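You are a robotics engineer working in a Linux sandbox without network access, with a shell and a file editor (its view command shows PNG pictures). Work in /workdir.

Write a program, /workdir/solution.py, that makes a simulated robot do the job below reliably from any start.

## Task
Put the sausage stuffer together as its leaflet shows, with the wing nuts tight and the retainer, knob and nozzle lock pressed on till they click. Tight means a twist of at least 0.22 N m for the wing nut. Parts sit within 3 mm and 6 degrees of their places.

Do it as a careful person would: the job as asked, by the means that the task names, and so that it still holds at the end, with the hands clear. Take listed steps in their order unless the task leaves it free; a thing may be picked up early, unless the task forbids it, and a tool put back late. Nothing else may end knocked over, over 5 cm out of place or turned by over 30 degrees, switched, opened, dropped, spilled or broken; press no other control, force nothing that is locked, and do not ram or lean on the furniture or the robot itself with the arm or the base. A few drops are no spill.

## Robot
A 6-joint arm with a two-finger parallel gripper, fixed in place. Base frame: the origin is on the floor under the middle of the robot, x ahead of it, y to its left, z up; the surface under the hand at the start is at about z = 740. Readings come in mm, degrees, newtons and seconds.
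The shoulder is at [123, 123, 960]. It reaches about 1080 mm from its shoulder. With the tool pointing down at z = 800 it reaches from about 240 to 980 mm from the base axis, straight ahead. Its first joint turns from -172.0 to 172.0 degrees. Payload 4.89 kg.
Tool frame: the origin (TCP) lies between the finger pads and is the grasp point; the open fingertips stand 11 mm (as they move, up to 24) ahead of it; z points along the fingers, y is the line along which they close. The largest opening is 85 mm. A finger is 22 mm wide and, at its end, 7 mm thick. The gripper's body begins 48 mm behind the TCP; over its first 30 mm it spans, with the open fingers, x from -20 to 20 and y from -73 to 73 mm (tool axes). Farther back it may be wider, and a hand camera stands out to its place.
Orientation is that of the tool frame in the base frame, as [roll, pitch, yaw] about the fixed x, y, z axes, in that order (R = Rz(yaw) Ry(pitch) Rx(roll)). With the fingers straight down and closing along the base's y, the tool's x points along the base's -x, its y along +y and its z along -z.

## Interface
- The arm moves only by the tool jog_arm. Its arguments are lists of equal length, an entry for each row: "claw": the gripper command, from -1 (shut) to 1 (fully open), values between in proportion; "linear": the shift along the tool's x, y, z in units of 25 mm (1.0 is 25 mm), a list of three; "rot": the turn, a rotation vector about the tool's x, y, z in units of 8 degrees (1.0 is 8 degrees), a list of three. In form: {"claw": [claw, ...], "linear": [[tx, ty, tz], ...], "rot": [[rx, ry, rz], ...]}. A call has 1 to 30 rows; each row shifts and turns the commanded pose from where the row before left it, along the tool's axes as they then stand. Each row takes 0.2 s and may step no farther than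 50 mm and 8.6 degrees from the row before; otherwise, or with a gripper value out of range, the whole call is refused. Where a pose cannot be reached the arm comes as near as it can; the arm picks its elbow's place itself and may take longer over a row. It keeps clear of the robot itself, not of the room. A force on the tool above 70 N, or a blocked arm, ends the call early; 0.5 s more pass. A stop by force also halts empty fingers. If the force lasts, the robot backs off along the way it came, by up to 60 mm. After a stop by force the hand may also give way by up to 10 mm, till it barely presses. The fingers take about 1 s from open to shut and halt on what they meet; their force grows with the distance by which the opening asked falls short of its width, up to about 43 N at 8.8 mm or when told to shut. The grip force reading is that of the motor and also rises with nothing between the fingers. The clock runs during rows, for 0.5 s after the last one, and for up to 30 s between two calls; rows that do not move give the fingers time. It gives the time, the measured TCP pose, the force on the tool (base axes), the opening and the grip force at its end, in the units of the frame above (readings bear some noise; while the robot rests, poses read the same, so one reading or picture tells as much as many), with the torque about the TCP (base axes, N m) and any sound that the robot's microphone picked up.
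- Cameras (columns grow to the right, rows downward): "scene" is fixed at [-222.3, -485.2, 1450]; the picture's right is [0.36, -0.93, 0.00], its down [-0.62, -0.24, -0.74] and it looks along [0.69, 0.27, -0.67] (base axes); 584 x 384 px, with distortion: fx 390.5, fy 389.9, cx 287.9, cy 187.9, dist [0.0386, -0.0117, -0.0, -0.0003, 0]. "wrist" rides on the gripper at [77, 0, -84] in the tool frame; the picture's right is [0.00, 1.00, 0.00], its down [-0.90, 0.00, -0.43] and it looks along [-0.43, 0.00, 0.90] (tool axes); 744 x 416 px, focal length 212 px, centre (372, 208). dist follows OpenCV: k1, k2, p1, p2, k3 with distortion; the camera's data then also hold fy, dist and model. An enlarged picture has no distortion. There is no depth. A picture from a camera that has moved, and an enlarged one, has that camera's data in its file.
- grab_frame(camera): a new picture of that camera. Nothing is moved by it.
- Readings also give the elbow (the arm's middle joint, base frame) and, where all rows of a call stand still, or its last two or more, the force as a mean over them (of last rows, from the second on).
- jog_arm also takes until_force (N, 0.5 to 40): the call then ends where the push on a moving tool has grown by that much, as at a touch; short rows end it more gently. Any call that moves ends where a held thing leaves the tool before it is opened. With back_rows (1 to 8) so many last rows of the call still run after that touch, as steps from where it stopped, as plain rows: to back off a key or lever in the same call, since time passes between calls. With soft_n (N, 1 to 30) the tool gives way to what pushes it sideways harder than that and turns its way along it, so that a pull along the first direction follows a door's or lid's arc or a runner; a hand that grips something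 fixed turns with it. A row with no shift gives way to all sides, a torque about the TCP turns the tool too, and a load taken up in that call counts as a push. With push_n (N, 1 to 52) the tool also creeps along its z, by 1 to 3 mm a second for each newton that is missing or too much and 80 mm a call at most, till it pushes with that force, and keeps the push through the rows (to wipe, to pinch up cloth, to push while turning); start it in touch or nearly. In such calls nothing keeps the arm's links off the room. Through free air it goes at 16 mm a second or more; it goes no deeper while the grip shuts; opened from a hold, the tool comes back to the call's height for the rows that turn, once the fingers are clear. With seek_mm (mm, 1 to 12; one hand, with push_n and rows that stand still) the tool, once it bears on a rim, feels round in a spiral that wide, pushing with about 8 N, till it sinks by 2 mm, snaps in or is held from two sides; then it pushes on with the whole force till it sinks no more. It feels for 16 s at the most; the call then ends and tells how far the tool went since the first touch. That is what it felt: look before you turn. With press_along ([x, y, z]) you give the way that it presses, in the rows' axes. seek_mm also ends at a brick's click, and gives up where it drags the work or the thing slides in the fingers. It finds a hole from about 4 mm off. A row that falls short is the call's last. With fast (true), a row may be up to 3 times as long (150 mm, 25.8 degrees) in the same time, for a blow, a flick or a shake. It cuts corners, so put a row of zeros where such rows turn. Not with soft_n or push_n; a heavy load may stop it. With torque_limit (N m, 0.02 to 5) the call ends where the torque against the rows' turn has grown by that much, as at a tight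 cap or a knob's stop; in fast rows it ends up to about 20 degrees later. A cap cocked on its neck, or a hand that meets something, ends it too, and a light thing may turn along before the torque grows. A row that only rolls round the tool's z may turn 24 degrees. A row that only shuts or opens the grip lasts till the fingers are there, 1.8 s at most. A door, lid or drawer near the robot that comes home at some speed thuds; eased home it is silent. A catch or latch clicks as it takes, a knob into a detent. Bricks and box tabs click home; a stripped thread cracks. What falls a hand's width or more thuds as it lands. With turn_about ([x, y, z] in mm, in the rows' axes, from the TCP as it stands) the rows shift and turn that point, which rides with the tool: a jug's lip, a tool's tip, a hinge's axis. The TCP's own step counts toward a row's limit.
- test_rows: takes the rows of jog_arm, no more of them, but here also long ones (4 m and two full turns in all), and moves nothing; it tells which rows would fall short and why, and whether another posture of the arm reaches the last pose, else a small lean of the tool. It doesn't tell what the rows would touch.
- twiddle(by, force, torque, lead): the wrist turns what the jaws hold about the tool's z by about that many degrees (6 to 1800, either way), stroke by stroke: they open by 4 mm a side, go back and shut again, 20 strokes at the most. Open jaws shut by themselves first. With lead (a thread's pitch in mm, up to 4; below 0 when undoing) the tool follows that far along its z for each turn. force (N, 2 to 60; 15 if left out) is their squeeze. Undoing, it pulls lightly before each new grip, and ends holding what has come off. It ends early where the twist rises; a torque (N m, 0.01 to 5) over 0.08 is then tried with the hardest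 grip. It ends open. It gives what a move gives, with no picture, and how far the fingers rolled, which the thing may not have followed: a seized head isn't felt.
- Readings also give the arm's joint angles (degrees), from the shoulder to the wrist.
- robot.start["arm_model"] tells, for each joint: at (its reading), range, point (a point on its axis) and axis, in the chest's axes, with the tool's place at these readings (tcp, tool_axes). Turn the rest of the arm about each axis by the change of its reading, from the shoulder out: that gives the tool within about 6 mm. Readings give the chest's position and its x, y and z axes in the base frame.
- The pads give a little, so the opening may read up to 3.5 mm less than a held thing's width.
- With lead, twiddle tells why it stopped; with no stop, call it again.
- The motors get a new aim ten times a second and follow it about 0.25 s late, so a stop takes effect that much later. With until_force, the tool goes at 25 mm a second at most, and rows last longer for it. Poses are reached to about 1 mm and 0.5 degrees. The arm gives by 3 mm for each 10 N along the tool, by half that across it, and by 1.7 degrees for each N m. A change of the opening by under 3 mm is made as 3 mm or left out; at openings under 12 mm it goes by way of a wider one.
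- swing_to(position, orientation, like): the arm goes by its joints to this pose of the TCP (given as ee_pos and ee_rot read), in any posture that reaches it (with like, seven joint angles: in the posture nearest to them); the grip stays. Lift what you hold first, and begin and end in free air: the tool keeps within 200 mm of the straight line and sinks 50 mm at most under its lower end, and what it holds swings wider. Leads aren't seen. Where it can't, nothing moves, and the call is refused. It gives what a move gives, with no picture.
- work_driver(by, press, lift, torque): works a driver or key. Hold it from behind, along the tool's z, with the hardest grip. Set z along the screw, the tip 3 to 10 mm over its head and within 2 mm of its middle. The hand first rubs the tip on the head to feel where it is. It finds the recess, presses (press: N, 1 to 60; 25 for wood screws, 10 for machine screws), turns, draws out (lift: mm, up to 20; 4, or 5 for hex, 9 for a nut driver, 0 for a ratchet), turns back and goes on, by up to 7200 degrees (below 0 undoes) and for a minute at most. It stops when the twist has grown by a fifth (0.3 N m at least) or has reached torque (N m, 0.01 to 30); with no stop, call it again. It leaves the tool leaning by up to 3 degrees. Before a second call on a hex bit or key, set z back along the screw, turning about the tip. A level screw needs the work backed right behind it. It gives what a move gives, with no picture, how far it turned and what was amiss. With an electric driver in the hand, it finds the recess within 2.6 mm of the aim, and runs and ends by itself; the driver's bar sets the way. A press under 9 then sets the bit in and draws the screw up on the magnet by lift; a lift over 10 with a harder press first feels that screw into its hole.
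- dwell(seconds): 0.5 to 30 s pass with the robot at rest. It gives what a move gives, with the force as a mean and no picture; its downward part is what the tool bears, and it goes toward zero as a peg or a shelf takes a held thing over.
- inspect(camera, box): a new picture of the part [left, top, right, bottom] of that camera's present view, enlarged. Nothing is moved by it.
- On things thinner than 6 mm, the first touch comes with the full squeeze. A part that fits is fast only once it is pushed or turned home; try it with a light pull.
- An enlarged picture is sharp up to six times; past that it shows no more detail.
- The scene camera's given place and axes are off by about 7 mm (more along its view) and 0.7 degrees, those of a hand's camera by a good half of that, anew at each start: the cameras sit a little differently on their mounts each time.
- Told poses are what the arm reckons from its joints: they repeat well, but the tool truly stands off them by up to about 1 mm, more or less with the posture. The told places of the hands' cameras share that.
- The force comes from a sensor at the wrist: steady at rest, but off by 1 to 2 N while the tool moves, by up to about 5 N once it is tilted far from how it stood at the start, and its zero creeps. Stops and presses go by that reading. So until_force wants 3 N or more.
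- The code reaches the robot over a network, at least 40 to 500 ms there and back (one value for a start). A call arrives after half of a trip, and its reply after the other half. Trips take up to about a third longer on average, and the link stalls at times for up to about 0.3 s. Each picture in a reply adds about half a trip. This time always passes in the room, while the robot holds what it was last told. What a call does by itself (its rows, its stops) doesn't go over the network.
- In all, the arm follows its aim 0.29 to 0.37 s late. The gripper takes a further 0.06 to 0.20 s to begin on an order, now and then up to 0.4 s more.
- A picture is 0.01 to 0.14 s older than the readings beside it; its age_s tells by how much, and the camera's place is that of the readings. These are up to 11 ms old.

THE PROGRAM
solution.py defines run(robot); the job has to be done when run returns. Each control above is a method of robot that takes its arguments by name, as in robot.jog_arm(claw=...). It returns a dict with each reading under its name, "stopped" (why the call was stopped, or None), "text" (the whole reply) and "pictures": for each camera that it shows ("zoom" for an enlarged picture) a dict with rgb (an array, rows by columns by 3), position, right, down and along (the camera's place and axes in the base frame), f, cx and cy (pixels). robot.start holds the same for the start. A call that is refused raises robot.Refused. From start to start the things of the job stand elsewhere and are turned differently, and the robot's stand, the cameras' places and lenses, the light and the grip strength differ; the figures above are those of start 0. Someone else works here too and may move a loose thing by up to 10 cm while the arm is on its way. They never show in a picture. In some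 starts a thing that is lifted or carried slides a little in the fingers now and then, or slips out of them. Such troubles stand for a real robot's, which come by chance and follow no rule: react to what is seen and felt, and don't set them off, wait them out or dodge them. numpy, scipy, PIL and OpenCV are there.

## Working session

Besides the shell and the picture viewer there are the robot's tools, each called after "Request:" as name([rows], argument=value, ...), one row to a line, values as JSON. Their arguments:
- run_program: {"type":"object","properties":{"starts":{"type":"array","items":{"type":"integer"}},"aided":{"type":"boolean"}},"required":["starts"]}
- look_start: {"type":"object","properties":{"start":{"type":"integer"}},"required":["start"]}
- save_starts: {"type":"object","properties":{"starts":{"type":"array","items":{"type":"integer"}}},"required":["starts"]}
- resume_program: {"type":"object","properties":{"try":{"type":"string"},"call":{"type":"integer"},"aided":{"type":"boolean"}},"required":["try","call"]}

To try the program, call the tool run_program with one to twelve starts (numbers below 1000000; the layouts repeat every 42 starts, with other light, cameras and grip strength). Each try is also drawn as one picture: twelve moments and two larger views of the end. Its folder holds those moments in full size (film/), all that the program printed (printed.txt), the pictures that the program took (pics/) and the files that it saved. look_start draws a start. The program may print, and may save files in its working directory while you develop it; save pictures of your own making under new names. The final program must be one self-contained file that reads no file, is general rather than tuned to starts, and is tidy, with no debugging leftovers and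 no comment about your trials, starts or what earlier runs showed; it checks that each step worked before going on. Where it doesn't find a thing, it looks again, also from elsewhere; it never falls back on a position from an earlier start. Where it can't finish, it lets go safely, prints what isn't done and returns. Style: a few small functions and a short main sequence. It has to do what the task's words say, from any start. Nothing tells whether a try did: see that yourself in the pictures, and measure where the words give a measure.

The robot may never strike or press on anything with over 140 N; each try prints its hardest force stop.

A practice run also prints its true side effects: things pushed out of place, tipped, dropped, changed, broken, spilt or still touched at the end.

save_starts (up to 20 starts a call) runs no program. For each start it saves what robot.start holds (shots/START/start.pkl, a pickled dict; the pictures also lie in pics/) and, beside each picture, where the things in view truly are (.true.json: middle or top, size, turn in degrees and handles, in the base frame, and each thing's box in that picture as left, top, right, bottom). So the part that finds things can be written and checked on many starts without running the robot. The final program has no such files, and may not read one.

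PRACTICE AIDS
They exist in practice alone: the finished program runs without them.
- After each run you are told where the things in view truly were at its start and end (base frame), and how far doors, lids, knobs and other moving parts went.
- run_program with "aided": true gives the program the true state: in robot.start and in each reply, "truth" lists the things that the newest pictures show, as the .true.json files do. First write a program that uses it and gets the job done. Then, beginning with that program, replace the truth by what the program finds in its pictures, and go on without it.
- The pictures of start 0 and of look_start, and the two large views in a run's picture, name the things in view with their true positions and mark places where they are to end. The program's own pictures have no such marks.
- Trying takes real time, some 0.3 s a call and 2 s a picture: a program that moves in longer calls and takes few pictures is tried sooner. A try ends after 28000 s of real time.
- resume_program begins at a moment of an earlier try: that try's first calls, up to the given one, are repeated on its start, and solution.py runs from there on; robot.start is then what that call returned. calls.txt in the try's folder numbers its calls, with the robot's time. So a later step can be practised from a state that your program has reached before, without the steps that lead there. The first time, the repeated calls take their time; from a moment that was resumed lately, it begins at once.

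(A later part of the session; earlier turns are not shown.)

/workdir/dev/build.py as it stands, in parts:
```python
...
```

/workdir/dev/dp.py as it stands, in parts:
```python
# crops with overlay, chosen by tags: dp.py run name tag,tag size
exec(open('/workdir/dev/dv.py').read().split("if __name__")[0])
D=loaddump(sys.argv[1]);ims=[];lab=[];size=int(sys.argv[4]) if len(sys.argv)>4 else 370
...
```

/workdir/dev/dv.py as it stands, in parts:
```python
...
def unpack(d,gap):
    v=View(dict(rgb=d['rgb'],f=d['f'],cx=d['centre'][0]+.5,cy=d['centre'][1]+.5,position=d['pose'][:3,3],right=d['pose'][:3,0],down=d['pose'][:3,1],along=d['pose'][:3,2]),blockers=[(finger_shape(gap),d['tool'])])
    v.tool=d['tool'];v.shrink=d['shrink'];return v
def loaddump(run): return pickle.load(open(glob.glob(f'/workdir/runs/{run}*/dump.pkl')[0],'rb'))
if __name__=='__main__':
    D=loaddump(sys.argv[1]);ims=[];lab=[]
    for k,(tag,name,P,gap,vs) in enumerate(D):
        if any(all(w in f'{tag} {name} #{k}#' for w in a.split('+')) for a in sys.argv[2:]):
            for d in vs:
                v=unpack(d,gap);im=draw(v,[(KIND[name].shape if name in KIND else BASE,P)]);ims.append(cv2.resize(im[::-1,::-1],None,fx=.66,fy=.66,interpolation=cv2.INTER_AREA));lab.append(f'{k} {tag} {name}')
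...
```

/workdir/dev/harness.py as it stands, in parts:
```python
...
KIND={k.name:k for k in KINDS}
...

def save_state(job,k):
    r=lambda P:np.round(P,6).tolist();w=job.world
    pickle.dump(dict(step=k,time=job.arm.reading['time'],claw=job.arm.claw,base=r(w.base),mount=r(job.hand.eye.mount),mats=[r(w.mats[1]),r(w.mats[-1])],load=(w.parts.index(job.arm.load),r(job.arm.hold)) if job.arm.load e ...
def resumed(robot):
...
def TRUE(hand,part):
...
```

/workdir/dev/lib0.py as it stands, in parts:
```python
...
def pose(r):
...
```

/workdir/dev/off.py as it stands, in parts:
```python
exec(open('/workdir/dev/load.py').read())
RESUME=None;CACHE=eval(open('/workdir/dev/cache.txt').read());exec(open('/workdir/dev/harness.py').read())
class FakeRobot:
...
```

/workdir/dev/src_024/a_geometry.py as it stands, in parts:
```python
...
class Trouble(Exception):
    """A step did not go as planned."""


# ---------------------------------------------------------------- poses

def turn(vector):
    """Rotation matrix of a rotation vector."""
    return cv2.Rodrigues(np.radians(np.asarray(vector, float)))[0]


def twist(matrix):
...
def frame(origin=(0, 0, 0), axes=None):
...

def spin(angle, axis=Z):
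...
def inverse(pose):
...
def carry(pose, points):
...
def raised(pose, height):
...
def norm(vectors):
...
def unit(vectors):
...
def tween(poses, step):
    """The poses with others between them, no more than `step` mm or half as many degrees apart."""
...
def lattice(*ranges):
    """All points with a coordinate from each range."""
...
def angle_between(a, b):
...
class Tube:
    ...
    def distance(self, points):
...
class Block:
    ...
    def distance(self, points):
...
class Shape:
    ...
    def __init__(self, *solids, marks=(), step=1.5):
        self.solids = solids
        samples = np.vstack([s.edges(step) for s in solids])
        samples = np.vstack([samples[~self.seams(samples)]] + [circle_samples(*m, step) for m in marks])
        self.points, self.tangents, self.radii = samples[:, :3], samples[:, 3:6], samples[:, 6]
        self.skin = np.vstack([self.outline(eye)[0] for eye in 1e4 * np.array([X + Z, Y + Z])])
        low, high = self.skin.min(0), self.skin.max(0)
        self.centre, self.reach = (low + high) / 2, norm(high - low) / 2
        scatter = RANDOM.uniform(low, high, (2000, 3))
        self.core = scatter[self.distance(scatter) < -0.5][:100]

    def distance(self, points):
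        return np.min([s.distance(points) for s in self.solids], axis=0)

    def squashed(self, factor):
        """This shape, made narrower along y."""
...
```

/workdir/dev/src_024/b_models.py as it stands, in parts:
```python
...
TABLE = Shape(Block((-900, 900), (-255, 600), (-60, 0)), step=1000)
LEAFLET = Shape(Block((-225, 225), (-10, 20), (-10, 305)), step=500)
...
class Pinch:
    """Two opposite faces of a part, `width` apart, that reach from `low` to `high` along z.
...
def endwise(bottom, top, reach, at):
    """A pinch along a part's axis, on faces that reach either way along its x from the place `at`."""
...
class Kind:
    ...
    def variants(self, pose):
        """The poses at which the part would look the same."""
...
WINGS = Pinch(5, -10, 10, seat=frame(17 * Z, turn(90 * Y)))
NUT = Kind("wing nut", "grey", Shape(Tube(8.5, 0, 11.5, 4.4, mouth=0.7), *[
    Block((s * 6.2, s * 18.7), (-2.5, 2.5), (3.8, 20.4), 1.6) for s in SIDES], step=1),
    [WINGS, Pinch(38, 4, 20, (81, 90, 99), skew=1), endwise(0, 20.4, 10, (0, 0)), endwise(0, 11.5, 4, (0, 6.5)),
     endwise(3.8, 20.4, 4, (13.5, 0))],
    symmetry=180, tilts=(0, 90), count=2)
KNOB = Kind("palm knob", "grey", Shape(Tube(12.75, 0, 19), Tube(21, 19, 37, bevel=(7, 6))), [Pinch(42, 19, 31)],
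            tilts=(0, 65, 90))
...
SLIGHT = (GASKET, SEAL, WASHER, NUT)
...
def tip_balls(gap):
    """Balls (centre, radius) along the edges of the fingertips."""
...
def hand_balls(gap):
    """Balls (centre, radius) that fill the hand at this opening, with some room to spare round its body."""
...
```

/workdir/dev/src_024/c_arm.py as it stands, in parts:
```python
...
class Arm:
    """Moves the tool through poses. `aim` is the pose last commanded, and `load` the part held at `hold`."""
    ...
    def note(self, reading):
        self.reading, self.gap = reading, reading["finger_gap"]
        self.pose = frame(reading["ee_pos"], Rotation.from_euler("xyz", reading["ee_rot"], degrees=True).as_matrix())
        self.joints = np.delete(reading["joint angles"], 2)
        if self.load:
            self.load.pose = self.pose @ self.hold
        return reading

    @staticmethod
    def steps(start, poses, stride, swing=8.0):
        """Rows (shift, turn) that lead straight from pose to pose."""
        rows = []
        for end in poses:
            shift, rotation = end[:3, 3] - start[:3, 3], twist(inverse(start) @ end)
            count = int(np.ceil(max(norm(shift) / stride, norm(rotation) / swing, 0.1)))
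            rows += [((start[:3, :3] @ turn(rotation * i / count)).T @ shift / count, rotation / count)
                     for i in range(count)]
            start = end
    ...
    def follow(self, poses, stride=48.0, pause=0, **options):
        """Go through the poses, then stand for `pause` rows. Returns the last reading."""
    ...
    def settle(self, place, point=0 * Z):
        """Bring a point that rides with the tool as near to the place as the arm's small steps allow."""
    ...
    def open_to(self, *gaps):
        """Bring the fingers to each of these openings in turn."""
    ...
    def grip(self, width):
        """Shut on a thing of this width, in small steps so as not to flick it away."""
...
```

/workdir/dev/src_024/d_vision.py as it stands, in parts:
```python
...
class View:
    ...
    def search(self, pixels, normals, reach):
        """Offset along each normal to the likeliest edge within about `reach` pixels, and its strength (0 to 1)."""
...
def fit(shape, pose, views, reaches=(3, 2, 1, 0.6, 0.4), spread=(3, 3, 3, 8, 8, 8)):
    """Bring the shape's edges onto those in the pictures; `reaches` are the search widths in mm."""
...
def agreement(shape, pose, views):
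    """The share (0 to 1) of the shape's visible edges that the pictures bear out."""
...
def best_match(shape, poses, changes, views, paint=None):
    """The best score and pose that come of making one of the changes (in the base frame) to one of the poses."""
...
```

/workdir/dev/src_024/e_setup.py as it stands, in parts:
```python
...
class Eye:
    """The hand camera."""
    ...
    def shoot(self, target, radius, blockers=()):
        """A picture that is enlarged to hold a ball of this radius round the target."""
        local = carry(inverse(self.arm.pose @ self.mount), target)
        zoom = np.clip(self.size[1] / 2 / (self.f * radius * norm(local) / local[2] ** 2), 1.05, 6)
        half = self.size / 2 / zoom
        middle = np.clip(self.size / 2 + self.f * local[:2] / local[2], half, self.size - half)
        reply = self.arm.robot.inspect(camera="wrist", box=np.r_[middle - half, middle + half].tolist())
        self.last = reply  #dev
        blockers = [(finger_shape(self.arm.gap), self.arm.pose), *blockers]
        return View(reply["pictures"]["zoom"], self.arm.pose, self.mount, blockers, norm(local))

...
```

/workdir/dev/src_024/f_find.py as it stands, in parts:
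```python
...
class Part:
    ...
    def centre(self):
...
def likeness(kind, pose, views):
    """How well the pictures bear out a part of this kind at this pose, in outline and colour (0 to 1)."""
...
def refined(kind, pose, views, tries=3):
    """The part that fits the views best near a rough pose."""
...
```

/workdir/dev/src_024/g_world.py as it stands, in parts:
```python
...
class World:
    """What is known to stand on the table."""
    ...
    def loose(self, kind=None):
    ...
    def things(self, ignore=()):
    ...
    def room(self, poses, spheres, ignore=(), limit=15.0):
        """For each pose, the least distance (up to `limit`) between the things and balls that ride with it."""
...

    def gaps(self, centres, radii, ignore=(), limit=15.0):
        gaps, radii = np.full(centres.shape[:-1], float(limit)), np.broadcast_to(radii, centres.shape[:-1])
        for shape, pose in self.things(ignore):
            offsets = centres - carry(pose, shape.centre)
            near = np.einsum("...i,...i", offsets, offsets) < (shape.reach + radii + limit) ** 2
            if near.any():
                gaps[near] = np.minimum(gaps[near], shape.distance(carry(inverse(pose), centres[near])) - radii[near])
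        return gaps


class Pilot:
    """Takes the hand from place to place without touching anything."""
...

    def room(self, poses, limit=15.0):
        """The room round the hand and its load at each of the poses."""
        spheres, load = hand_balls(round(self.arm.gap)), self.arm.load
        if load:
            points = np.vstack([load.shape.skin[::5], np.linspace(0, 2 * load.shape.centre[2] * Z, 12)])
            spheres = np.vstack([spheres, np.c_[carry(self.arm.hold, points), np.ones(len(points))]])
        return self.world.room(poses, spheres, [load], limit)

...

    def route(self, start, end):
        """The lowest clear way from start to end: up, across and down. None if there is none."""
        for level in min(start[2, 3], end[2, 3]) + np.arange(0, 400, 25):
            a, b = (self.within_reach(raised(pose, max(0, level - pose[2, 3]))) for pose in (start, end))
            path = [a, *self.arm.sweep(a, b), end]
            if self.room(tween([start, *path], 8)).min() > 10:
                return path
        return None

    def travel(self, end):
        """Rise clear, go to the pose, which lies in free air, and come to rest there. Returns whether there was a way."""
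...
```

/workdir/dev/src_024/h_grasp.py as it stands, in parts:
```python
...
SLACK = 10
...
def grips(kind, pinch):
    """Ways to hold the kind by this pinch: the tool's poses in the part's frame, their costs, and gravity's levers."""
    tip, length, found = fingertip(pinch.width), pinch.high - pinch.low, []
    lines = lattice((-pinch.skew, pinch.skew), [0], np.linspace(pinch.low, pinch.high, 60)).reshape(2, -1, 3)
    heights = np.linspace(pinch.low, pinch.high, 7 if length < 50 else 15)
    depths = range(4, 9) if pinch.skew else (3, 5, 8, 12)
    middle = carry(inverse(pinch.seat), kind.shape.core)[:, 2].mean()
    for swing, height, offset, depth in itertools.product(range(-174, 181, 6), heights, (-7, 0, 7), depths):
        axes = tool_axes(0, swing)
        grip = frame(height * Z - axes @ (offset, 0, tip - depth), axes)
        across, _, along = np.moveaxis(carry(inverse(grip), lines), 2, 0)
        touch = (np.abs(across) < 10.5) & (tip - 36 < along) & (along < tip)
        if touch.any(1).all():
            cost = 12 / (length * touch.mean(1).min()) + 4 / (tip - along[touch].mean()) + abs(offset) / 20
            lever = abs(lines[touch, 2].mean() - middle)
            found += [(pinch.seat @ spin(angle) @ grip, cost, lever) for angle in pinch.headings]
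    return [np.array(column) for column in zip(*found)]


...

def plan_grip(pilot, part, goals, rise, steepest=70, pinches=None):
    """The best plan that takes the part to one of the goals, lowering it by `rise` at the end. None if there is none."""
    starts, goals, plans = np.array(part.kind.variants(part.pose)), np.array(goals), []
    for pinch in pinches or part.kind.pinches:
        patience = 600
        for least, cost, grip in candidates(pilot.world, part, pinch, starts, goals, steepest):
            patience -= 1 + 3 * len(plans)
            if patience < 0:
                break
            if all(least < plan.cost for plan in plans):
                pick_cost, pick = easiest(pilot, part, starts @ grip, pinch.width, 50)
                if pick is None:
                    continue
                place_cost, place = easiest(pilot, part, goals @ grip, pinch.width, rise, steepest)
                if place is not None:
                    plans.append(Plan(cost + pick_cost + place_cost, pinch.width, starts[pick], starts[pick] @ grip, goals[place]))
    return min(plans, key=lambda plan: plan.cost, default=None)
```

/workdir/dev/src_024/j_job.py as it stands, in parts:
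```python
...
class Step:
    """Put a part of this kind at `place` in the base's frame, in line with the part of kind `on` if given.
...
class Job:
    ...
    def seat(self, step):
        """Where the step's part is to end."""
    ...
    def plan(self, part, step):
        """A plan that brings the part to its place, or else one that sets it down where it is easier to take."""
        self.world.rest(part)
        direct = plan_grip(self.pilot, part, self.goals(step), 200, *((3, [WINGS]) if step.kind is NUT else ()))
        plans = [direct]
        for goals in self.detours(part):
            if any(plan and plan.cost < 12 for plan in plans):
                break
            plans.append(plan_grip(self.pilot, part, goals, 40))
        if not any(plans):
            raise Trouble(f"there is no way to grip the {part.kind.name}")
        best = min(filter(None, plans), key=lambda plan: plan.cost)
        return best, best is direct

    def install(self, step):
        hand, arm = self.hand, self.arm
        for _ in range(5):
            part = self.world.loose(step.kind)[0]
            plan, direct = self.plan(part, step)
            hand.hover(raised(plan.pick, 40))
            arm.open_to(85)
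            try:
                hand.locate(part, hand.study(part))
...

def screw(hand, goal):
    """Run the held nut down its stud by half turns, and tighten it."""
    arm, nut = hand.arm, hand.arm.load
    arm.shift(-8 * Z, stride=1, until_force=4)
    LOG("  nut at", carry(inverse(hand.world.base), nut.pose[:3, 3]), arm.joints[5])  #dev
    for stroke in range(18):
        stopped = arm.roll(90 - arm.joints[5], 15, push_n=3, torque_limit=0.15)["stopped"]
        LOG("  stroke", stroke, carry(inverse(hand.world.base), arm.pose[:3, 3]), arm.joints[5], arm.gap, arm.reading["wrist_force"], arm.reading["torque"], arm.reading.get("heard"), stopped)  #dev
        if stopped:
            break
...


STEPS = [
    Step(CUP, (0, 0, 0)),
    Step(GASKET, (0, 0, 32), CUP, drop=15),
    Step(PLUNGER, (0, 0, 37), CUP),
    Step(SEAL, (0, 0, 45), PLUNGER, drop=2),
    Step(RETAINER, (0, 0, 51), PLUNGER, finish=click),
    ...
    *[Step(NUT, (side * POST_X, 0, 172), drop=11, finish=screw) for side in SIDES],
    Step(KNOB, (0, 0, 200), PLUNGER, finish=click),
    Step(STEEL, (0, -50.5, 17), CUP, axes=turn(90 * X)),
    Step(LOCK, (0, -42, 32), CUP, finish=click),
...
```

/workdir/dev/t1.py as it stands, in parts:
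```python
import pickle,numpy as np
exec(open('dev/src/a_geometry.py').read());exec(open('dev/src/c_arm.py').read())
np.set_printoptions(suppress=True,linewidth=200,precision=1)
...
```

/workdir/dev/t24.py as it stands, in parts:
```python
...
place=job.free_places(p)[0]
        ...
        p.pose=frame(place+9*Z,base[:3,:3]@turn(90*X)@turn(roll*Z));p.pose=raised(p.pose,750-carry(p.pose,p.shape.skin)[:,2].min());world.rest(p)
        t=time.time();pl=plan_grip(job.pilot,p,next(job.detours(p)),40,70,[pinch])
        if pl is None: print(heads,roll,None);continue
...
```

```bash
cd /workdir/dev; python - <<'EOF'
def sub(p,a,b,n=1):
    s=open(p).read();assert a in s,(p,a);open(p,'w').write(s.replace(a,b) if n==0 else s.replace(a,b,n))
sub('src/b_models.py',"Pinch(38, 4, 20, (81, 90, 99), skew=1), endwise(0, 20.4, 10, (0, 0)), endwise(0, 11.5, 4, (0, 6.5)),\n     endwise(3.8, 20.4, 4, (13.5, 0))]",
 "Pinch(38, 4, 20, (-18, -13, -9, 0, 9, 13, 18), spin(90), skew=1), endwise(0, 20.4, 10, (0, 0)),\n     endwise(0, 11.5, 4, (0, 6.5)), endwise(3.8, 20.4, 4, (13.5, 0))]")
sub('src/h_grasp.py',"found += [(pinch.seat @ spin(angle) @ grip, cost, lever) for angle in pinch.headings]",
 "found += [(pinch.seat @ spin(angle) @ grip, cost + pinch.skew * (angle / 9) ** 2, lever) for angle in pinch.headings]")
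sub('src/h_grasp.py','''def plan_grip(pilot, part, goals, rise, steepest=70, pinches=None):
    """The best plan that takes the part to one of the goals, lowering it by `rise` at the end. None if there is none."""
    starts, goals, plans = np.array(part.kind.variants(part.pose)), np.array(goals), []
''','''def plan_grip(pilot, part, goals, steepest=70, pinches=None):
    """The best plan that takes the part to one of the goals. None if there is none."""
    starts, goals, plans = np.array(part.kind.variants(part.pose)), np.array(goals), []
    rise = max(40, pilot.world.headway(goals[0], part.shape.dots, part) + 10)
''')
sub('src/a_geometry.py','''        self.core = scatter[self.distance(scatter) < -0.5][:100]
''','''        self.core = scatter[self.distance(scatter) < -0.5][:100]
        dots = np.vstack([self.skin[::5], np.linspace(0, 2 * self.centre[2] * Z, 12)])
        self.dots = np.c_[dots, np.ones(len(dots))]
''')
sub('src/g_world.py','''    def gaps(self, centres''','''    def headway(self, pose, spheres, part):
        """How far balls that ride with the pose have to rise to be clear of all but the part."""
        heights = np.arange(0, 320, 4)
        return max(heights[self.room([raised(pose, height) for height in heights], spheres, [part]) < 13], default=-4) + 4

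    def gaps(self, centres''')
s=open('src/g_world.py').read()
a=s.index('    def room(self, poses, limit=15.0):\n        """The room round the hand');b=s.index('    def route(')
s=s[:a]+'''    def bulk(self):
        """Balls that fill the hand and outline its load."""
        spheres, load = hand_balls(round(self.arm.gap)), self.arm.load
        if load:
            return np.vstack([spheres, np.c_[carry(self.arm.hold, load.shape.dots[:, :3]), load.shape.dots[:, 3]]])
        return spheres

    def above(self, pose):
        """The lowest pose straight over this one from which the hand is free to move sideways."""
        return raised(pose, self.world.headway(pose, self.bulk(), self.arm.load))

'''+s[b:]
s=s.replace("if self.room(tween([start, *path], 8)).min() > 10:","if self.world.room(tween([start, *path], 8), self.bulk(), [self.arm.load]).min() > 10:")
open('src/g_world.py','w').write(s)
sub('src/c_arm.py','''            self.load.pose = self.pose @ self.hold
        return reading
''','''            self.load.pose = self.pose @ self.hold
            if "left the tool" in (reading["stopped"] or ""):
                self.aim = self.pose
                raise Lost(self.unload(), "slipped out of the fingers")
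        return reading

    def unload(self):
        """Take note that the part is held no longer. Returns the part."""
        part, self.load = self.load, None
        part.shape = part.kind.shape
        return part
''')
sub('src/a_geometry.py','''    """A step did not go as planned."""
''','''    """A step did not go as planned."""


class Lost(Trouble):
    """A part has to be looked for anew."""

    def __init__(self, part, how):
        super().__init__(f"the {part.kind.name} {how}")
        self.part = part
''')
EOF
cat > src/i_hand.py <<'EOF'


# ---------------------------------------------------------------- handling parts

PECKS = [radius * turn(angle * Z)[0] for radius, count in ((0, 1), (1, 6), (2, 10))
         for angle in np.linspace(0, 360, count, endpoint=False)]


class Hand:
    """Looks at parts, picks them up and sets them down. `sight` is the held part's pose as the camera last showed it."""

    def __init__(self, robot):
        self.arm, self.world, self.sight = Arm(robot), World(), None
        self.eye, self.pilot = Eye(self.arm), Pilot(self.arm, self.world)

    def picture(self, part):
        blockers = [thing for thing in self.world.things([part]) if thing[0] not in (TABLE, LEAFLET)]
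        return self.eye.shoot(part.centre, part.shape.reach + 10, blockers)

    def hover(self, pose):
        if not self.pilot.travel(self.pilot.above(pose)):
            raise Trouble("there is no clear way for the arm")

    def locate(self, part):
        """Bring the part's pose up to date, looking from where the hand is and from either side of that."""
        self.arm.open_to(85)
        home, views = self.arm.aim, []
        for shift in np.outer((60, -60, 0), unit(home[:3, 1] * [1, 1, 0])):
            if self.pilot.travel(self.pilot.above(frame(shift) @ home)):
                views.append(self.picture(part))
        seen = refined(part.kind, part.pose, views)
        SEEN("locate", self, part, seen, views)  #dev
        if seen.score < 0.5:
            raise Lost(part, "is not where it should be")
        part.pose = seen.pose

    def watch(self, least=1.0):
        """Look at the held part, and allow for it if it has slid by more than `least` mm. Returns whether it has."""
        arm, part = self.arm, self.arm.load
        view, axes = self.picture(part), arm.pose[:3, :3]
        slides = lattice(range(-8, 9), [0], range(-8, 9), [0], range(-15, 16, 3), [0])
        rough = best_match(part.shape, [part.pose], (slides.reshape(-1, 3) @ axes.T).reshape(-1, 6), [view])[1]
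        fits = [fit(part.shape, pose, [view], (2, 1.2, 0.6, 0.4), (3, 3, 3, 5, 5, 5)) for pose in (arm.pose @ self.sight, rough)]
        scores = np.array([agreement(part.shape, pose, [view]) for pose in fits]) + (0.05, 0)
        seen = inverse(arm.pose) @ fits[scores.argmax()]
        before, after = (carry(inverse(self.eye.mount) @ pose, part.shape.core) for pose in (self.sight, seen))
        slid = np.percentile(norm(np.cross(after - before, unit(before))), 80)
        WATCH(self, part, view, seen, scores, slid)  #dev
        if scores.max() < 0.45:
            raise Trouble(f"the {part.kind.name} does not sit in the fingers as it should")
        if slid > least:
            arm.hold = seen @ inverse(self.sight) @ arm.hold
            part.pose = arm.pose @ arm.hold
        if slid > least or least > 1:
            self.sight = seen
        return slid > least

    def take(self, part, plan):
        """Grip the part as planned and lift it."""
        arm = self.arm
        self.hover(plan.pick)
        if likeness(part.kind, part.pose, [self.picture(part)]) < 0.3:
            raise Lost(part, "has been moved")
        arm.open_to(plan.width + SLACK)
        if arm.follow([raised(plan.pick, 4)], stride=5, until_force=5)["stopped"]:
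            raise Trouble(f"the fingers met something on their way to the {part.kind.name}")
        arm.shift(plan.pick[:3, 3] - arm.pose[:3, 3], stride=2, pause=2)
        arm.settle(plan.pick[:3, 3])
        spare = carry(plan.pick, tip_balls(plan.width)[:, :3])[:, 2].min() - 1.5 - carry(part.pose, part.shape.skin)[:, 2].min()
        if part.kind in SLIGHT and -0.5 < spare < 4:
            arm.shift(-(spare + 3) * Z, stride=1, until_force=4)
        arm.grip(plan.width)
        LOG("  at pick", round(spare, 1), arm.pose[:3, 3] - plan.pick[:3, 3], arm.reading["wrist_force"], arm.gap, arm.reading["finger_force"])  #dev
        if not part.kind.soft and abs(arm.gap - plan.width) > 3.5:
            raise Trouble(f"the fingers did not get hold of the {part.kind.name}")
        hold = inverse(arm.pose) @ plan.start
        hold[1, 3] = (inverse(plan.pick) @ plan.start)[1, 3]
        arm.load, arm.hold, self.sight = part, hold, hold
        arm.follow([], pause=1)
        if part.kind.soft:
            part.shape = part.shape.squashed(1 - 9.3 / plan.width)
        self.watch(2.5)
        arm.follow([raised(arm.aim, 15)], stride=5)
        self.hover(arm.aim)
        self.watch()

    def bring(self, goal):
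        """Carry the held part until it is over the goal."""
        for _ in range(4):
            self.hover(goal @ inverse(self.arm.hold))
            if not self.watch():
                return
        raise Trouble(f"the {self.arm.load.kind.name} keeps sliding in the fingers")

    def lower(self, goal):
        """Lower the held part on to the goal, trying round about where it meets a rim. Returns whether it got there."""
        arm, part, pecks = self.arm, self.arm.load, 0
        while pecks < len(PECKS):
            height = part.pose[2, 3] - goal[2, 3]
            arm.settle(goal[:3, 3] + PECKS[pecks] + height * Z, arm.hold[:3, 3])
            leg = height + 1 if height < 25 else min(height - 12, 58)
            stopped = arm.follow([raised(arm.aim, -leg)], stride=2, until_force=4)["stopped"]
            LOG("  lower", round(part.pose[2, 3] - goal[2, 3], 1), "off", part.pose[:2, 3] - goal[:2, 3], arm.reading["wrist_force"], bool(stopped), arm.reading.get("heard"))  #dev
            if part.pose[2, 3] - goal[2, 3] < 2:
                return True
            if stopped:
                arm.shift(3 * Z)
                if pecks % 6 == 0 and self.watch():
                    arm.follow([frame(part.pose[:3, 3], goal[:3, :3]) @ inverse(arm.hold)], stride=2)
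                    pecks -= 1
                pecks += 1
        return False

    def release(self):
        """Open the fingers and rise clear."""
        arm = self.arm
        squeeze = 10 if arm.load and arm.load.kind.soft else 0
        if arm.load:
            arm.unload()
        arm.open_to(arm.gap + squeeze + SLACK)
        arm.follow([self.pilot.above(raised(arm.aim, 30))], stride=12)
EOF
python - <<'EOF'
s=open('/workdir/dev/src/j_job.py').read()
s=s.replace("direct = plan_grip(self.pilot, part, self.goals(step), 200, *((3, [WINGS]) if step.kind is NUT else ()))","direct = plan_grip(self.pilot, part, self.goals(step), *((3, [WINGS]) if step.kind is NUT else ()))")
s=s.replace("plan_grip(self.pilot, part, goals, 40)","plan_grip(self.pilot, part, goals)")
a=s.index('    def install(self, step):');b=s.index('def screw(')
s=s[:a]+'''    def check(self, part, step):
        """Look whether the part sits in its place."""
        self.hand.locate(part)
        off = inverse(self.seat(step)) @ part.pose
        shift = norm(carry(off, part.shape.centre) - part.shape.centre)
        LOG("  result", off[:3, 3], round(shift, 1), round(angle_between(off[:3, 2], Z), 1))  #dev
        if shift > 3 or angle_between(off[:3, 2], Z) > 5:
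            raise Trouble(f"the {part.kind.name} does not sit in its place")

    def attempt(self, step):
        """Take a part to its place, or to where it is easier to take. Returns whether the step is done."""
        hand = self.hand
        part = self.world.loose(step.kind)[0]
        hand.hover(raised(self.plan(part, step)[0].pick, 40))
        hand.locate(part)
        plan, direct = self.plan(part, step)
        LOG("  plan", direct, round(plan.cost, 1), "w", plan.width, "tilt", round(angle_between(plan.pick[:3, 2], -Z)), "origin in tool", (inverse(plan.pick) @ plan.start)[:3, 3])  #dev
        self.source = plan.start
        hand.take(part, plan)
        hand.bring(plan.goal)
        if not hand.lower(plan.goal) and direct:
            raise Trouble(f"the {part.kind.name} does not go in")
        if direct and step.finish:
            step.finish(hand, plan.goal)
        hand.release()
        if direct:
            part.pose = raised(part.pose, self.seat(step)[2, 3] - part.pose[2, 3])
            self.check(part, step)
            self.world.fitted.append(part)
        return direct

    def recover(self, trouble):
        """Put back what the hand holds, rise clear, and give up the idea of where a lost part is."""
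        print(f"Trying again: {trouble}.")
        hand, arm = self.hand, self.arm
        try:
            if arm.load:
                hand.hover(self.source @ inverse(arm.hold))
                arm.follow([raised(self.source, -5) @ inverse(arm.hold)], stride=2, until_force=4)
        except Lost as lost:
            trouble = lost
        hand.release()
        if isinstance(trouble, Lost):
            self.world.parts.remove(trouble.part)
            search(hand, trouble.part.centre)

    def install(self, step):
        for _ in range(8):
            if not self.world.loose(step.kind):
                search(self.hand, self.arm.pose[:3, 3])
            if not self.world.loose(step.kind):
                raise Trouble(f"the {step.kind.name} is nowhere to be seen")
            try:
                if self.attempt(step):
                    return
            except Trouble as trouble:
                self.recover(trouble)
        raise Trouble(f"the {step.kind.name} could not be fitted")


def click(hand, goal):
    """Press the held part down until it snaps home."""
    arm = hand.arm
    for _ in range(12):
        reading = arm.follow([raised(arm.aim, -1.5)], pause=2)
        LOG("  press", round(arm.load.pose[2, 3] - goal[2, 3], 1), reading["wrist_force"], reading.get("heard"))  #dev
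        if reading["wrist_force"][2] > 35 or reading.get("heard"):
            break
    arm.shift(0 * Z)


'''+s[b:]
s=s.replace("Step(KNOB, (0, 0, 200)","Step(KNOB, (0, 0, 201)").replace("(0, -50.5, 17)","(0, -50.5, 16)")
open('/workdir/dev/src/j_job.py','w').write(s)
h=open('/workdir/dev/harness.py').read()
a=h.index('DUMP=[]');b=h.index('def save_state')
h=h[:a]+'''class _Dump:
    n=0
    def append(s,e):
        s.n+=1
        with open('dump.pkl','ab') as f: pickle.dump(e,f)
DUMP=_Dump()
def LOG(*a): print(*a,flush=True)
def pack(v): return dict(jpg=cv2.imencode('.jpg',v.rgb,[cv2.IMWRITE_JPEG_QUALITY,97,cv2.IMWRITE_JPEG_SAMPLING_FACTOR,cv2.IMWRITE_JPEG_SAMPLING_FACTOR_444])[1],f=v.f,centre=v.centre,pose=v.pose,tool=v.tool,shrink=v.shrink)
def delta(a,b,tool,shape):
    R=tool[:3,:3]; return np.r_[R.T@(carry(b,shape.centre)-carry(a,shape.centre)), R.T@np.degrees(np.cross(a[:3,2],b[:3,2]))].round(1)
def SEEN(tag,hand,part,seen,views):
    LOG(f'  #{DUMP.n} {tag} {part.kind.name} {seen.score:.2f} moved',(seen.centre-part.centre).round(1),'tilt',round(angle_between(seen.pose[:3,2],Z),1),'at',carry(inverse(hand.world.fixtures[0][1]),seen.pose[:3,3]).round(1),TRUE(hand,seen))
    DUMP.append((tag,part.kind.name,seen.pose,hand.arm.gap,[pack(v) for v in views]))
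def WATCH(hand,part,view,seen,scores,slid):
    T=hand.arm.pose
    LOG(f'  #{DUMP.n} watch',scores.round(2),f'slid {slid:.1f}',delta(T@hand.sight,T@seen,T,part.shape),'gap',hand.arm.gap,hand.arm.reading['finger_force'],TRUE(hand,part))
    DUMP.append(('watch',part.kind.name,part.pose,hand.arm.gap,[pack(view)]))
_last={}
def SPY(eye,reply):
    eye.last=reply
    for u in reply.get('truth',[]):
        n=u['name'];c=np.array(u['centre']);old=_last.setdefault(n,[])
        if n in KIND and len(old)<KIND[n].count and all(norm(c-o)>4 for o in old) and not (eye.arm.load and eye.arm.load.kind.name==n) or not old: old.append(c);continue
        k=np.argmin([norm(c-o) for o in old])
        if norm(c-old[k])>4 and n!=CURRENT[0]: LOG('  !! MOVED',n,old[k],c,'tilt',u['tilt'],'t',eye.arm.reading['time'],'hand',eye.arm.pose[:3,3].round())
        old[k]=c
CURRENT=[None]
def dump(): pass

'''+h[b:]
open('/workdir/dev/harness.py','w').write(h)
d=open('/workdir/dev/dv.py').read()
d=d.replace("def loaddump(run): return pickle.load(open(glob.glob(f'/workdir/runs/{run}*/dump.pkl')[0],'rb'))",'''def loaddump(run):
    f=open(glob.glob(f'/workdir/runs/{run}/dump.pkl' if '_' in run else f'/workdir/runs/{run}*/dump.pkl')[0],'rb');D=[]
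    try:
        while True:
            e=pickle.load(f);D+=e if isinstance(e,list) else [e]
    except Exception: return D''').replace("rgb=d['rgb']","rgb=d['rgb'] if 'rgb' in d else cv2.imdecode(d['jpg'],1)")
open('/workdir/dev/dv.py','w').write(d)
e=open('/workdir/dev/src/e_setup.py').read().replace("self.last = reply  #dev","SPY(self, reply)  #dev");open('/workdir/dev/src/e_setup.py','w').write(e)
EOF
cat > x_steps.py <<'EOF'
def run(robot):
    cv2.setNumThreads(1)
    job,first=resumed(robot)
    try:
        for k in range(first,17):
            CURRENT[0]=STEPS[k].kind.name
            save_state(job,k);LOG('==',k,STEPS[k].kind.name,job.arm.reading['time'],'cpu',round(time.process_time()));job.install(STEPS[k])
        save_state(job,17);LOG('ALL DONE',job.arm.reading['time'],'cpu',round(time.process_time()))
    except Exception: traceback.print_exc()
    LOG('\n'*3+' '*3000)
EOF
sed -i 's/plan_grip(job.pilot,p,next(job.detours(p)),40,70/plan_grip(job.pilot,p,next(job.detours(p)),70/' t24.py
(OMP_NUM_THREADS=1 timeout 500 python t22.py nut,noz,knob,bush,lock,retainer 1 2 5 4 9 > o1.txt 2>&1 & OMP_NUM_THREADS=1 timeout 500 python t22.py nut,noz,knob,bush,lock,retainer 6 8 3 7 > o2.txt 2>&1; wait); cat o1.txt o2.txt | cut -c1-150
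```

```text
start 1
  retainer disc   5.9s D cost  6.4 w 44.0 parttilt   0 pick  42 lean   0 place  42 cam  -90 low  origin in tool [11.5 -0.  22. ] tips over foot 1.0
  guide bush      1.3s D cost  2.6 w 30.0 parttilt   0 pick   0 lean   0 place   0 cam  -48      origin in tool [ 0.   0.  35.9] tips over foot 12.3
  wing nut        2.8s r cost 10.6 w 38.0 parttilt  91 pick  61 lean   7 place  30 cam  -48 low  origin in tool [ 0.3  0.  31.5] tips over foot 1.7
  wing nut        0.1s D cost  1.5 w 5.0 parttilt   0 pick   0 lean   0 place   0 cam  -45      origin in tool [ 0.   0.  36.4] tips over foot 12.0
  wing nut        1.8s r cost  2.5 w 20.4 parttilt  93 pick   3 lean   3 place   3 cam -162      origin in tool [ 0.  10.2 19.2] tips over foot 3.4
  wing nut        0.6s r cost 11.6 w 38.0 parttilt  93 pick  40 lean  -5 place  54 cam  117 high origin in tool [-7.   0.  28.9] tips over foot 1.9
  wing nut        0.1s D cost  1.6 w 5.0 parttilt   0 pick   0 lean   0 place   0 cam  -45      origin in tool [ 0.   0.  36.4] tips over foot 12.0
  palm knob       0.7s D cost  1.2 w 42.0 parttilt   0 pick   0 lean   0 place   0 cam  -45      origin in tool [ 0.   0.  29.2] tips over foot 7.0
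  steel nozzle    1.0s D cost  1.5 w 16.6 parttilt  95 pick  11 lean  -0 place   6 cam  -90 low  origin in tool [-33.7  -0.   19.9] tips over foot 2.5
  nozzle lock     0.8s D cost  3.6 w 38.0 parttilt  24 pick   1 lean  -0 place  24 cam  -90 low  origin in tool [ 2.2  0.  24.4] tips over foot 5.2
  wide nozzle     1.6s D cost  0.7 w 19.0 parttilt   0 pick   6 lean   0 place   6 cam  -63 low  origin in tool [ 5.8  0.  76.7] tips over foot 51.7
  thin nozzle     1.8s D cost  0.6 w 12.4 parttilt   0 pick   6 lean   0 place   6 cam  -33 low  origin in tool [ 3.6  0.  53.3] tips over foot 28.0
start 2
  retainer disc   4.5s D cost  6.6 w 44.0 parttilt   1 pick  41 lean  -0 place  42 cam  -90 low  origin in tool [12.4 -0.  22.9] tips over foot 2.7
  guide bush      0.8s D cost  4.3 w 30.0 parttilt  61 pick  25 lean  -0 place  36 cam  -40 high origin in tool [-17.2   0.   32.6] tips over foot 4.9
  wing nut        0.6s r cost 10.4 w 38.0 parttilt  91 pick  43 lean   7 place  48 cam  -92 high origin in tool [-5.9 -0.  30.4] tips over foot 0.3
  wing nut        0.1s D cost  1.5 w 5.0 parttilt   0 pick   0 lean   0 place   0 cam  -45      origin in tool [ 0.   0.  36.4] tips over foot 12.0
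  wing nut        1.7s r cost  6.6 w 38.0 parttilt  91 pick   6 lean  -5 place   6 cam  -74      origin in tool [-6.7 -0.  18.8] tips over foot 2.1
  wing nut        0.5s r cost  8.8 w 38.0 parttilt  91 pick  61 lean   5 place  30 cam  -43 low  origin in tool [ 0.3  0.  31.5] tips over foot 1.2
  wing nut        0.1s D cost  1.5 w 5.0 parttilt   0 pick   0 lean   0 place   0 cam  -45      origin in tool [ 0.   0.  36.4] tips over foot 12.0
  palm knob       0.3s D cost  1.2 w 42.0 parttilt   0 pick   0 lean   0 place   0 cam  -45      origin in tool [ 0.   0.  29.2] tips over foot 7.0
  steel nozzle    0.4s D cost  1.6 w 16.6 parttilt  95 pick  11 lean  -0 place   6 cam  -90 low  origin in tool [-33.7   0.   19.9] tips over foot 2.7
  nozzle lock     1.6s D cost  3.2 w 38.0 parttilt   0 pick  24 lean   0 place  24 cam  -90 low  origin in tool [ 2.2  0.  28.4] tips over foot 2.0
  wide nozzle     1.0s D cost  0.8 w 19.0 parttilt   0 pick   6 lean   0 place   6 cam -145 low  origin in tool [ 5.8  0.  71.7] tips over foot 46.8
  thin nozzle     1.1s D cost  0.6 w 12.4 parttilt   0 pick   6 lean   0 place   6 cam  -25 low  origin in tool [ 3.6 -0.  53.3] tips over foot 28.0
start 5
  retainer disc   4.5s D cost  6.9 w 44.0 parttilt   2 pick  40 lean  -0 place  42 cam  -90 low  origin in tool [11.5 -0.  22. ] tips over foot 1.6
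  guide bush      0.8s D cost  2.6 w 30.0 parttilt   0 pick   0 lean   0 place   0 cam  -39      origin in tool [ 0.   0.  35.9] tips over foot 12.3
  wing nut        1.8s r cost  2.3 w 38.0 parttilt  93 pick   3 lean  -1 place   3 cam  -54      origin in tool [-14.6   0.   17.2] tips over foot 3.4
  wing nut        0.5s r cost  6.1 w 38.0 parttilt  93 pick  57 lean   1 place  36 cam  -45 low  origin in tool [ 3.2 -0.  30.8] tips over foot 1.6
  wing nut        0.2s D cost  1.6 w 5.0 parttilt   0 pick   0 lean   0 place   0 cam  -45      origin in tool [ 0.   0.  36.4] tips over foot 12.0
  wing nut        0.6s r cost  6.2 w 38.0 parttilt  91 pick  61 lean  -4 place  30 cam  -45 low  origin in tool [ 0.3  0.  31.5] tips over foot 1.7
  wing nut        0.1s D cost  1.6 w 5.0 parttilt   0 pick   0 lean   0 place   0 cam  -45      origin in tool [ 0.   0.  36.4] tips over foot 12.0
  palm knob       0.3s D cost  1.2 w 42.0 parttilt   0 pick   0 lean   0 place   0 cam  -45      origin in tool [ 0.   0.  29.2] tips over foot 7.0
  steel nozzle    0.5s D cost  1.6 w 16.6 parttilt  96 pick  12 lean   0 place   6 cam  -90 low  origin in tool [-33.7   0.   19.9] tips over foot 2.5
  nozzle lock     1.6s D cost  3.1 w 38.0 parttilt   0 pick  24 lean   0 place  24 cam  -90 low  origin in tool [ 2.2  0.  28.4] tips over foot 2.0
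  wide nozzle     0.9s D cost  0.8 w 19.0 parttilt   0 pick   6 lean   0 place   6 cam -144 low  origin in tool [ 5.8 -0.  71.7] tips over foot 46.8
  thin nozzle     0.8s D cost  4.4 w 12.4 parttilt  98 pick  56 lean  -0 place  42 cam  -39 low  origin in tool [10.9  0.  33.5] tips over foot 2.9
start 4
  retainer disc   4.1s D cost  6.0 w 44.0 parttilt  21 pick  21 lean  -0 place  42 cam  -90 low  origin in tool [11.5 -0.  22. ] tips over foot 7.9
  guide bush      0.7s D cost  2.6 w 30.0 parttilt   0 pick   0 lean   0 place   0 cam  -46      origin in tool [ 0.   0.  35.9] tips over foot 12.3
  wing nut        0.9s r cost  2.3 w 11.5 parttilt  89 pick   7 lean   1 place   7 cam  -38 high origin in tool [-6.3 -5.7 23.8] tips over foot 7.3
  wing nut        0.4s r cost  8.5 w 38.0 parttilt  89 pick  47 lean   4 place  42 cam  -47 high origin in tool [-4.6  0.  30.6] tips over foot 1.3
  wing nut        0.1s D cost  1.5 w 5.0 parttilt   0 pick   0 lean   0 place   0 cam  -45      origin in tool [ 0.   0.  36.4] tips over foot 12.0
  wing nut        1.7s r cost  2.0 w 20.4 parttilt  92 pick   3 lean  -2 place   3 cam  -40      origin in tool [ -0.  -10.2  19.2] tips over foot 2.6
  wing nut        0.4s r cost  6.2 w 38.0 parttilt  92 pick  56 lean   3 place  36 cam  -45 low  origin in tool [ 1.6 -0.  30.6] tips over foot 2.3
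  wing nut        0.1s D cost  1.6 w 5.0 parttilt   0 pick   0 lean   0 place   0 cam  -45      origin in tool [ 0.   0.  36.4] tips over foot 12.0
  palm knob       0.3s D cost  1.2 w 42.0 parttilt   0 pick   0 lean   0 place   0 cam  -45      origin in tool [ 0.   0.  29.2] tips over foot 7.0
  steel nozzle    0.4s D cost  1.8 w 16.6 parttilt  98 pick  14 lean   0 place   6 cam  -90 low  origin in tool [-33.7  -0.   22.9] tips over foot 6.7
  nozzle lock     1.3s D cost  3.2 w 38.0 parttilt   0 pick  24 lean   0 place  24 cam  -90 low  origin in tool [ 2.2 -0.  28.4] tips over foot 2.0
  wide nozzle     0.4s D cost  3.6 w 19.0 parttilt  93 pick  51 lean   0 place  42 cam  -16 high origin in tool [-17.7   0.   40.9] tips over foot 3.7
  thin nozzle     0.9s D cost  0.6 w 12.4 parttilt   0 pick   6 lean   0 place   6 cam  -31 low  origin in tool [ 3.6 -0.  53.3] tips over foot 28.0
start 9
  retainer disc   4.1s D cost  7.1 w 44.0 parttilt   1 pick  41 lean  -1 place  42 cam  -90 low  origin in tool [11.5 -0.  22. ] tips over foot 1.1
  guide bush      0.6s r cost  6.0 w 30.0 parttilt 179 pick  61 lean  -0 place  30 cam   45 low  origin in tool [ 4.8  0.  11.8] tips over foot 2.1
  guide bush      0.6s D cost  6.0 w 30.0 parttilt  90 pick  24 lean   0 place  66 cam  -23 high origin in tool [-22.8   0.   25.7] tips over foot 3.6
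  wing nut        0.7s r cost  9.9 w 38.0 parttilt  91 pick  26 lean   4 place  66 cam -167 high origin in tool [-11.3   0.   25.9] tips over foot 0.6
  wing nut        0.1s D cost  1.5 w 5.0 parttilt   0 pick   0 lean   0 place   0 cam  -45      origin in tool [ 0.   0.  36.4] tips over foot 12.0
  palm knob       0.3s D cost  1.2 w 42.0 parttilt   0 pick   0 lean   0 place   0 cam  -45      origin in tool [ 0.   0.  29.2] tips over foot 7.0
  steel nozzle    0.2s D cost  2.0 w 16.6 parttilt  90 pick   6 lean  -0 place   6 cam  -90 low  origin in tool [-33.7   0.   22.9] tips over foot 9.3
  nozzle lock     1.2s D cost  3.7 w 38.0 parttilt   0 pick  24 lean   0 place  24 cam  -90 low  origin in tool [ 2.2  0.  28.4] tips over foot 2.0
  wide nozzle     0.8s D cost  0.8 w 19.0 parttilt   0 pick   6 lean   0 place   6 cam -143 low  origin in tool [ 5.8 -0.  71.7] tips over foot 46.8
  thin nozzle     1.2s D cost  0.7 w 12.4 parttilt   0 pick   6 lean   0 place   6 cam  -23 low  origin in tool [ 3.1  0.  50.9] tips over foot 25.6
start 6
  retainer disc   5.0s D cost  6.6 w 44.0 parttilt   0 pick  42 lean   0 place  42 cam  -90 low  origin in tool [12.4  0.  22.9] tips over foot 2.3
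  guide bush      1.3s D cost  2.6 w 30.0 parttilt   0 pick   0 lean   0 place   0 cam  -48      origin in tool [ 0.   0.  35.9] tips over foot 12.3
  wing nut        3.0s r cost 10.3 w 38.0 parttilt  92 pick  68 lean   5 place  24 cam  -48 low  origin in tool [-1.  -0.  31.2] tips over foot 0.3
  wing nut        0.1s D cost  1.5 w 5.0 parttilt   0 pick   0 lean   0 place   0 cam  -45      origin in tool [ 0.   0.  36.4] tips over foot 12.0
  wing nut        0.7s r cost 11.2 w 38.0 parttilt  91 pick  32 lean  -4 place  60 cam   -3 high origin in tool [-10.3  -0.   27.8] tips over foot 1.2
  wing nut        0.1s D cost  1.5 w 5.0 parttilt   0 pick   0 lean   0 place   0 cam  -45      origin in tool [ 0.   0.  36.4] tips over foot 12.0
  palm knob       0.7s D cost  1.2 w 42.0 parttilt   0 pick   0 lean   0 place   0 cam  -45      origin in tool [ 0.   0.  29.2] tips over foot 7.0
  steel nozzle    0.9s D cost  2.0 w 16.6 parttilt  85 pick   1 lean  -0 place   6 cam  -90 low  origin in tool [-33.7  -0.   22.9] tips over foot 12.
  nozzle lock     1.8s D cost  3.1 w 38.0 parttilt   0 pick  24 lean   0 place  24 cam  -90 low  origin in tool [ 2.2 -0.  28.4] tips over foot 2.0
  wide nozzle     1.6s D cost  0.7 w 19.0 parttilt   0 pick   6 lean   0 place   6 cam  -63 low  origin in tool [ 5.8  0.  76.7] tips over foot 51.7
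  thin nozzle     1.8s D cost  0.6 w 12.4 parttilt   0 pick   6 lean   0 place   6 cam  -33 low  origin in tool [ 3.6 -0.  53.3] tips over foot 28.0
start 8
  retainer disc   4.3s D cost  6.0 w 44.0 parttilt  23 pick  19 lean  -0 place  42 cam  -90 low  origin in tool [11.5  0.  22. ] tips over foot 8.4
  guide bush      0.7s D cost  2.6 w 30.0 parttilt   0 pick   0 lean   0 place   0 cam  -48      origin in tool [ 0.   0.  35.9] tips over foot 12.3
  wing nut        0.9s r cost  9.9 w 38.0 parttilt  90 pick  24 lean   0 place  66 cam  -33 high origin in tool [-13.4   0.   24.7] tips over foot 0.9
  wing nut        0.1s D cost  1.5 w 5.0 parttilt   0 pick   0 lean   0 place   0 cam  -45      origin in tool [ 0.   0.  36.4] tips over foot 12.0
  wing nut        0.5s r cost 10.7 w 38.0 parttilt  91 pick  49 lean  -5 place  42 cam  -57 low  origin in tool [ 4.6  0.  30.6] tips over foot 1.2
  wing nut        0.1s D cost  1.5 w 5.0 parttilt   0 pick   0 lean   0 place   0 cam  -45      origin in tool [ 0.   0.  36.4] tips over foot 12.0
  palm knob       0.3s D cost  1.2 w 42.0 parttilt   0 pick   0 lean   0 place   0 cam  -45      origin in tool [ 0.   0.  29.2] tips over foot 7.0
  steel nozzle    0.4s D cost  1.8 w 16.6 parttilt  96 pick  12 lean   0 place   6 cam  -90 low  origin in tool [-33.7   0.   19.9] tips over foot 2.5
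  nozzle lock     1.4s D cost  3.2 w 38.0 parttilt   0 pick  24 lean   0 place  24 cam  -90 low  origin in tool [ 2.2  0.  28.4] tips over foot 2.0
  wide nozzle     1.0s D cost  0.7 w 19.0 parttilt   0 pick   6 lean   0 place   6 cam  -63 low  origin in tool [ 5.8  0.  76.7] tips over foot 51.7
  thin nozzle     1.0s D cost  0.6 w 12.4 parttilt   0 pick   6 lean   0 place   6 cam  -33 low  origin in tool [ 3.6 -0.  53.3] tips over foot 28.0
start 3
  retainer disc   4.5s D cost  6.8 w 44.0 parttilt   2 pick  40 lean   0 place  42 cam  -90 low  origin in tool [11.5 -0.  22. ] tips over foot 1.7
  guide bush      0.8s D cost  2.6 w 30.0 parttilt   0 pick   0 lean   0 place   0 cam  -49      origin in tool [ 0.   0.  35.9] tips over foot 12.3
  wing nut        0.1s D cost  1.5 w 5.0 parttilt   0 pick   0 lean   0 place   0 cam  -45      origin in tool [ 0.   0.  36.4] tips over foot 12.0
  wing nut        0.8s r cost  7.2 w 38.0 parttilt 136 pick   2 lean  -0 place  48 cam  -60 high origin in tool [-16.8   0.    7.9] tips over foot 1.1
  wing nut        0.4s r cost  5.6 w 38.0 parttilt  90 pick  60 lean  -0 place  30 cam  -45 low  origin in tool [ 0.3  0.  30.5] tips over foot 3.1
  wing nut        0.1s D cost  1.6 w 5.0 parttilt   0 pick   0 lean   0 place   0 cam  -45      origin in tool [ 0.   0.  36.4] tips over foot 12.0
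  palm knob       0.3s D cost  1.2 w 42.0 parttilt   0 pick   0 lean   0 place   0 cam  -45      origin in tool [ 0.   0.  29.2] tips over foot 7.0
  steel nozzle    0.4s D cost  1.7 w 16.6 parttilt  96 pick  12 lean  -0 place   6 cam  -90 low  origin in tool [-33.7   0.   19.9] tips over foot 2.7
  nozzle lock     2.5s D cost  5.8 w 38.0 parttilt  25 pick  48 lean  10 place  24 cam  -90 low  origin in tool [ 3.3 -0.  26.8] tips over foot 2.8
  wide nozzle     0.4s D cost  3.7 w 19.0 parttilt  94 pick  52 lean  -0 place  42 cam  -19 high origin in tool [-17.7   0.   40.9] tips over foot 3.1
  thin nozzle     1.2s D cost  0.6 w 12.4 parttilt   0 pick   6 lean   0 place   6 cam  -34 low  origin in tool [ 3.6  0.  53.3] tips over foot 28.0
start 7
  retainer disc   4.2s D cost  6.7 w 44.0 parttilt   0 pick  42 lean   0 place  42 cam  -90 low  origin in tool [12.4  0.  22.9] tips over foot 2.3
  guide bush      0.7s D cost  2.6 w 30.0 parttilt   0 pick   0 lean   0 place   0 cam  -38      origin in tool [ 0.   0.  35.9] tips over foot 12.3
  wing nut        0.8s r cost 11.6 w 38.0 parttilt  80 pick  34 lean  12 place  48 cam  -21 high origin in tool [-5.9 -0.  30.4] tips over foot 1.4
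  wing nut        0.1s D cost  1.5 w 5.0 parttilt   0 pick   0 lean   0 place   0 cam  -45      origin in tool [ 0.   0.  36.4] tips over foot 12.0
  wing nut        0.4s r cost  6.8 w 38.0 parttilt  92 pick  56 lean   1 place  36 cam  -51 low  origin in tool [ 3.2  0.  30.8] tips over foot 1.8
  wing nut        0.1s D cost  1.5 w 5.0 parttilt   0 pick   0 lean   0 place   0 cam  -45      origin in tool [ 0.   0.  36.4] tips over foot 12.0
  palm knob       0.3s D cost  1.2 w 42.0 parttilt   0 pick   0 lean   0 place   0 cam  -45      origin in tool [ 0.   0.  29.2] tips over foot 7.0
  steel nozzle    0.3s D cost  1.9 w 16.6 parttilt 104 pick  20 lean   0 place   6 cam  -90 low  origin in tool [-33.7  -0.   22.9] tips over foot 9.8
  nozzle lock     1.4s D cost  3.3 w 38.0 parttilt   0 pick  24 lean   0 place  24 cam  -90 low  origin in tool [ 2.2  0.  28.4] tips over foot 2.0
  wide nozzle     0.8s D cost  0.8 w 19.0 parttilt   0 pick   6 lean   0 place   6 cam -143 low  origin in tool [ 5.8  0.  71.7] tips over foot 46.8
  thin nozzle     1.1s D cost  0.7 w 12.4 parttilt   0 pick   6 lean   0 place   6 cam  -23 low  origin in tool [ 3.1  0.  50.9] tips over foot 25.6
```

```bash
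cd /workdir/dev; python build.py x_steps.py; python -m pyflakes ../solution.py 2>&1 | head; free -m
```

```text
python3.13: No module named pyflakes
               total        used        free      shared  buff/cache   available
Mem:            3984         360        3541          13         305        3623
Swap:              0           0           0
```

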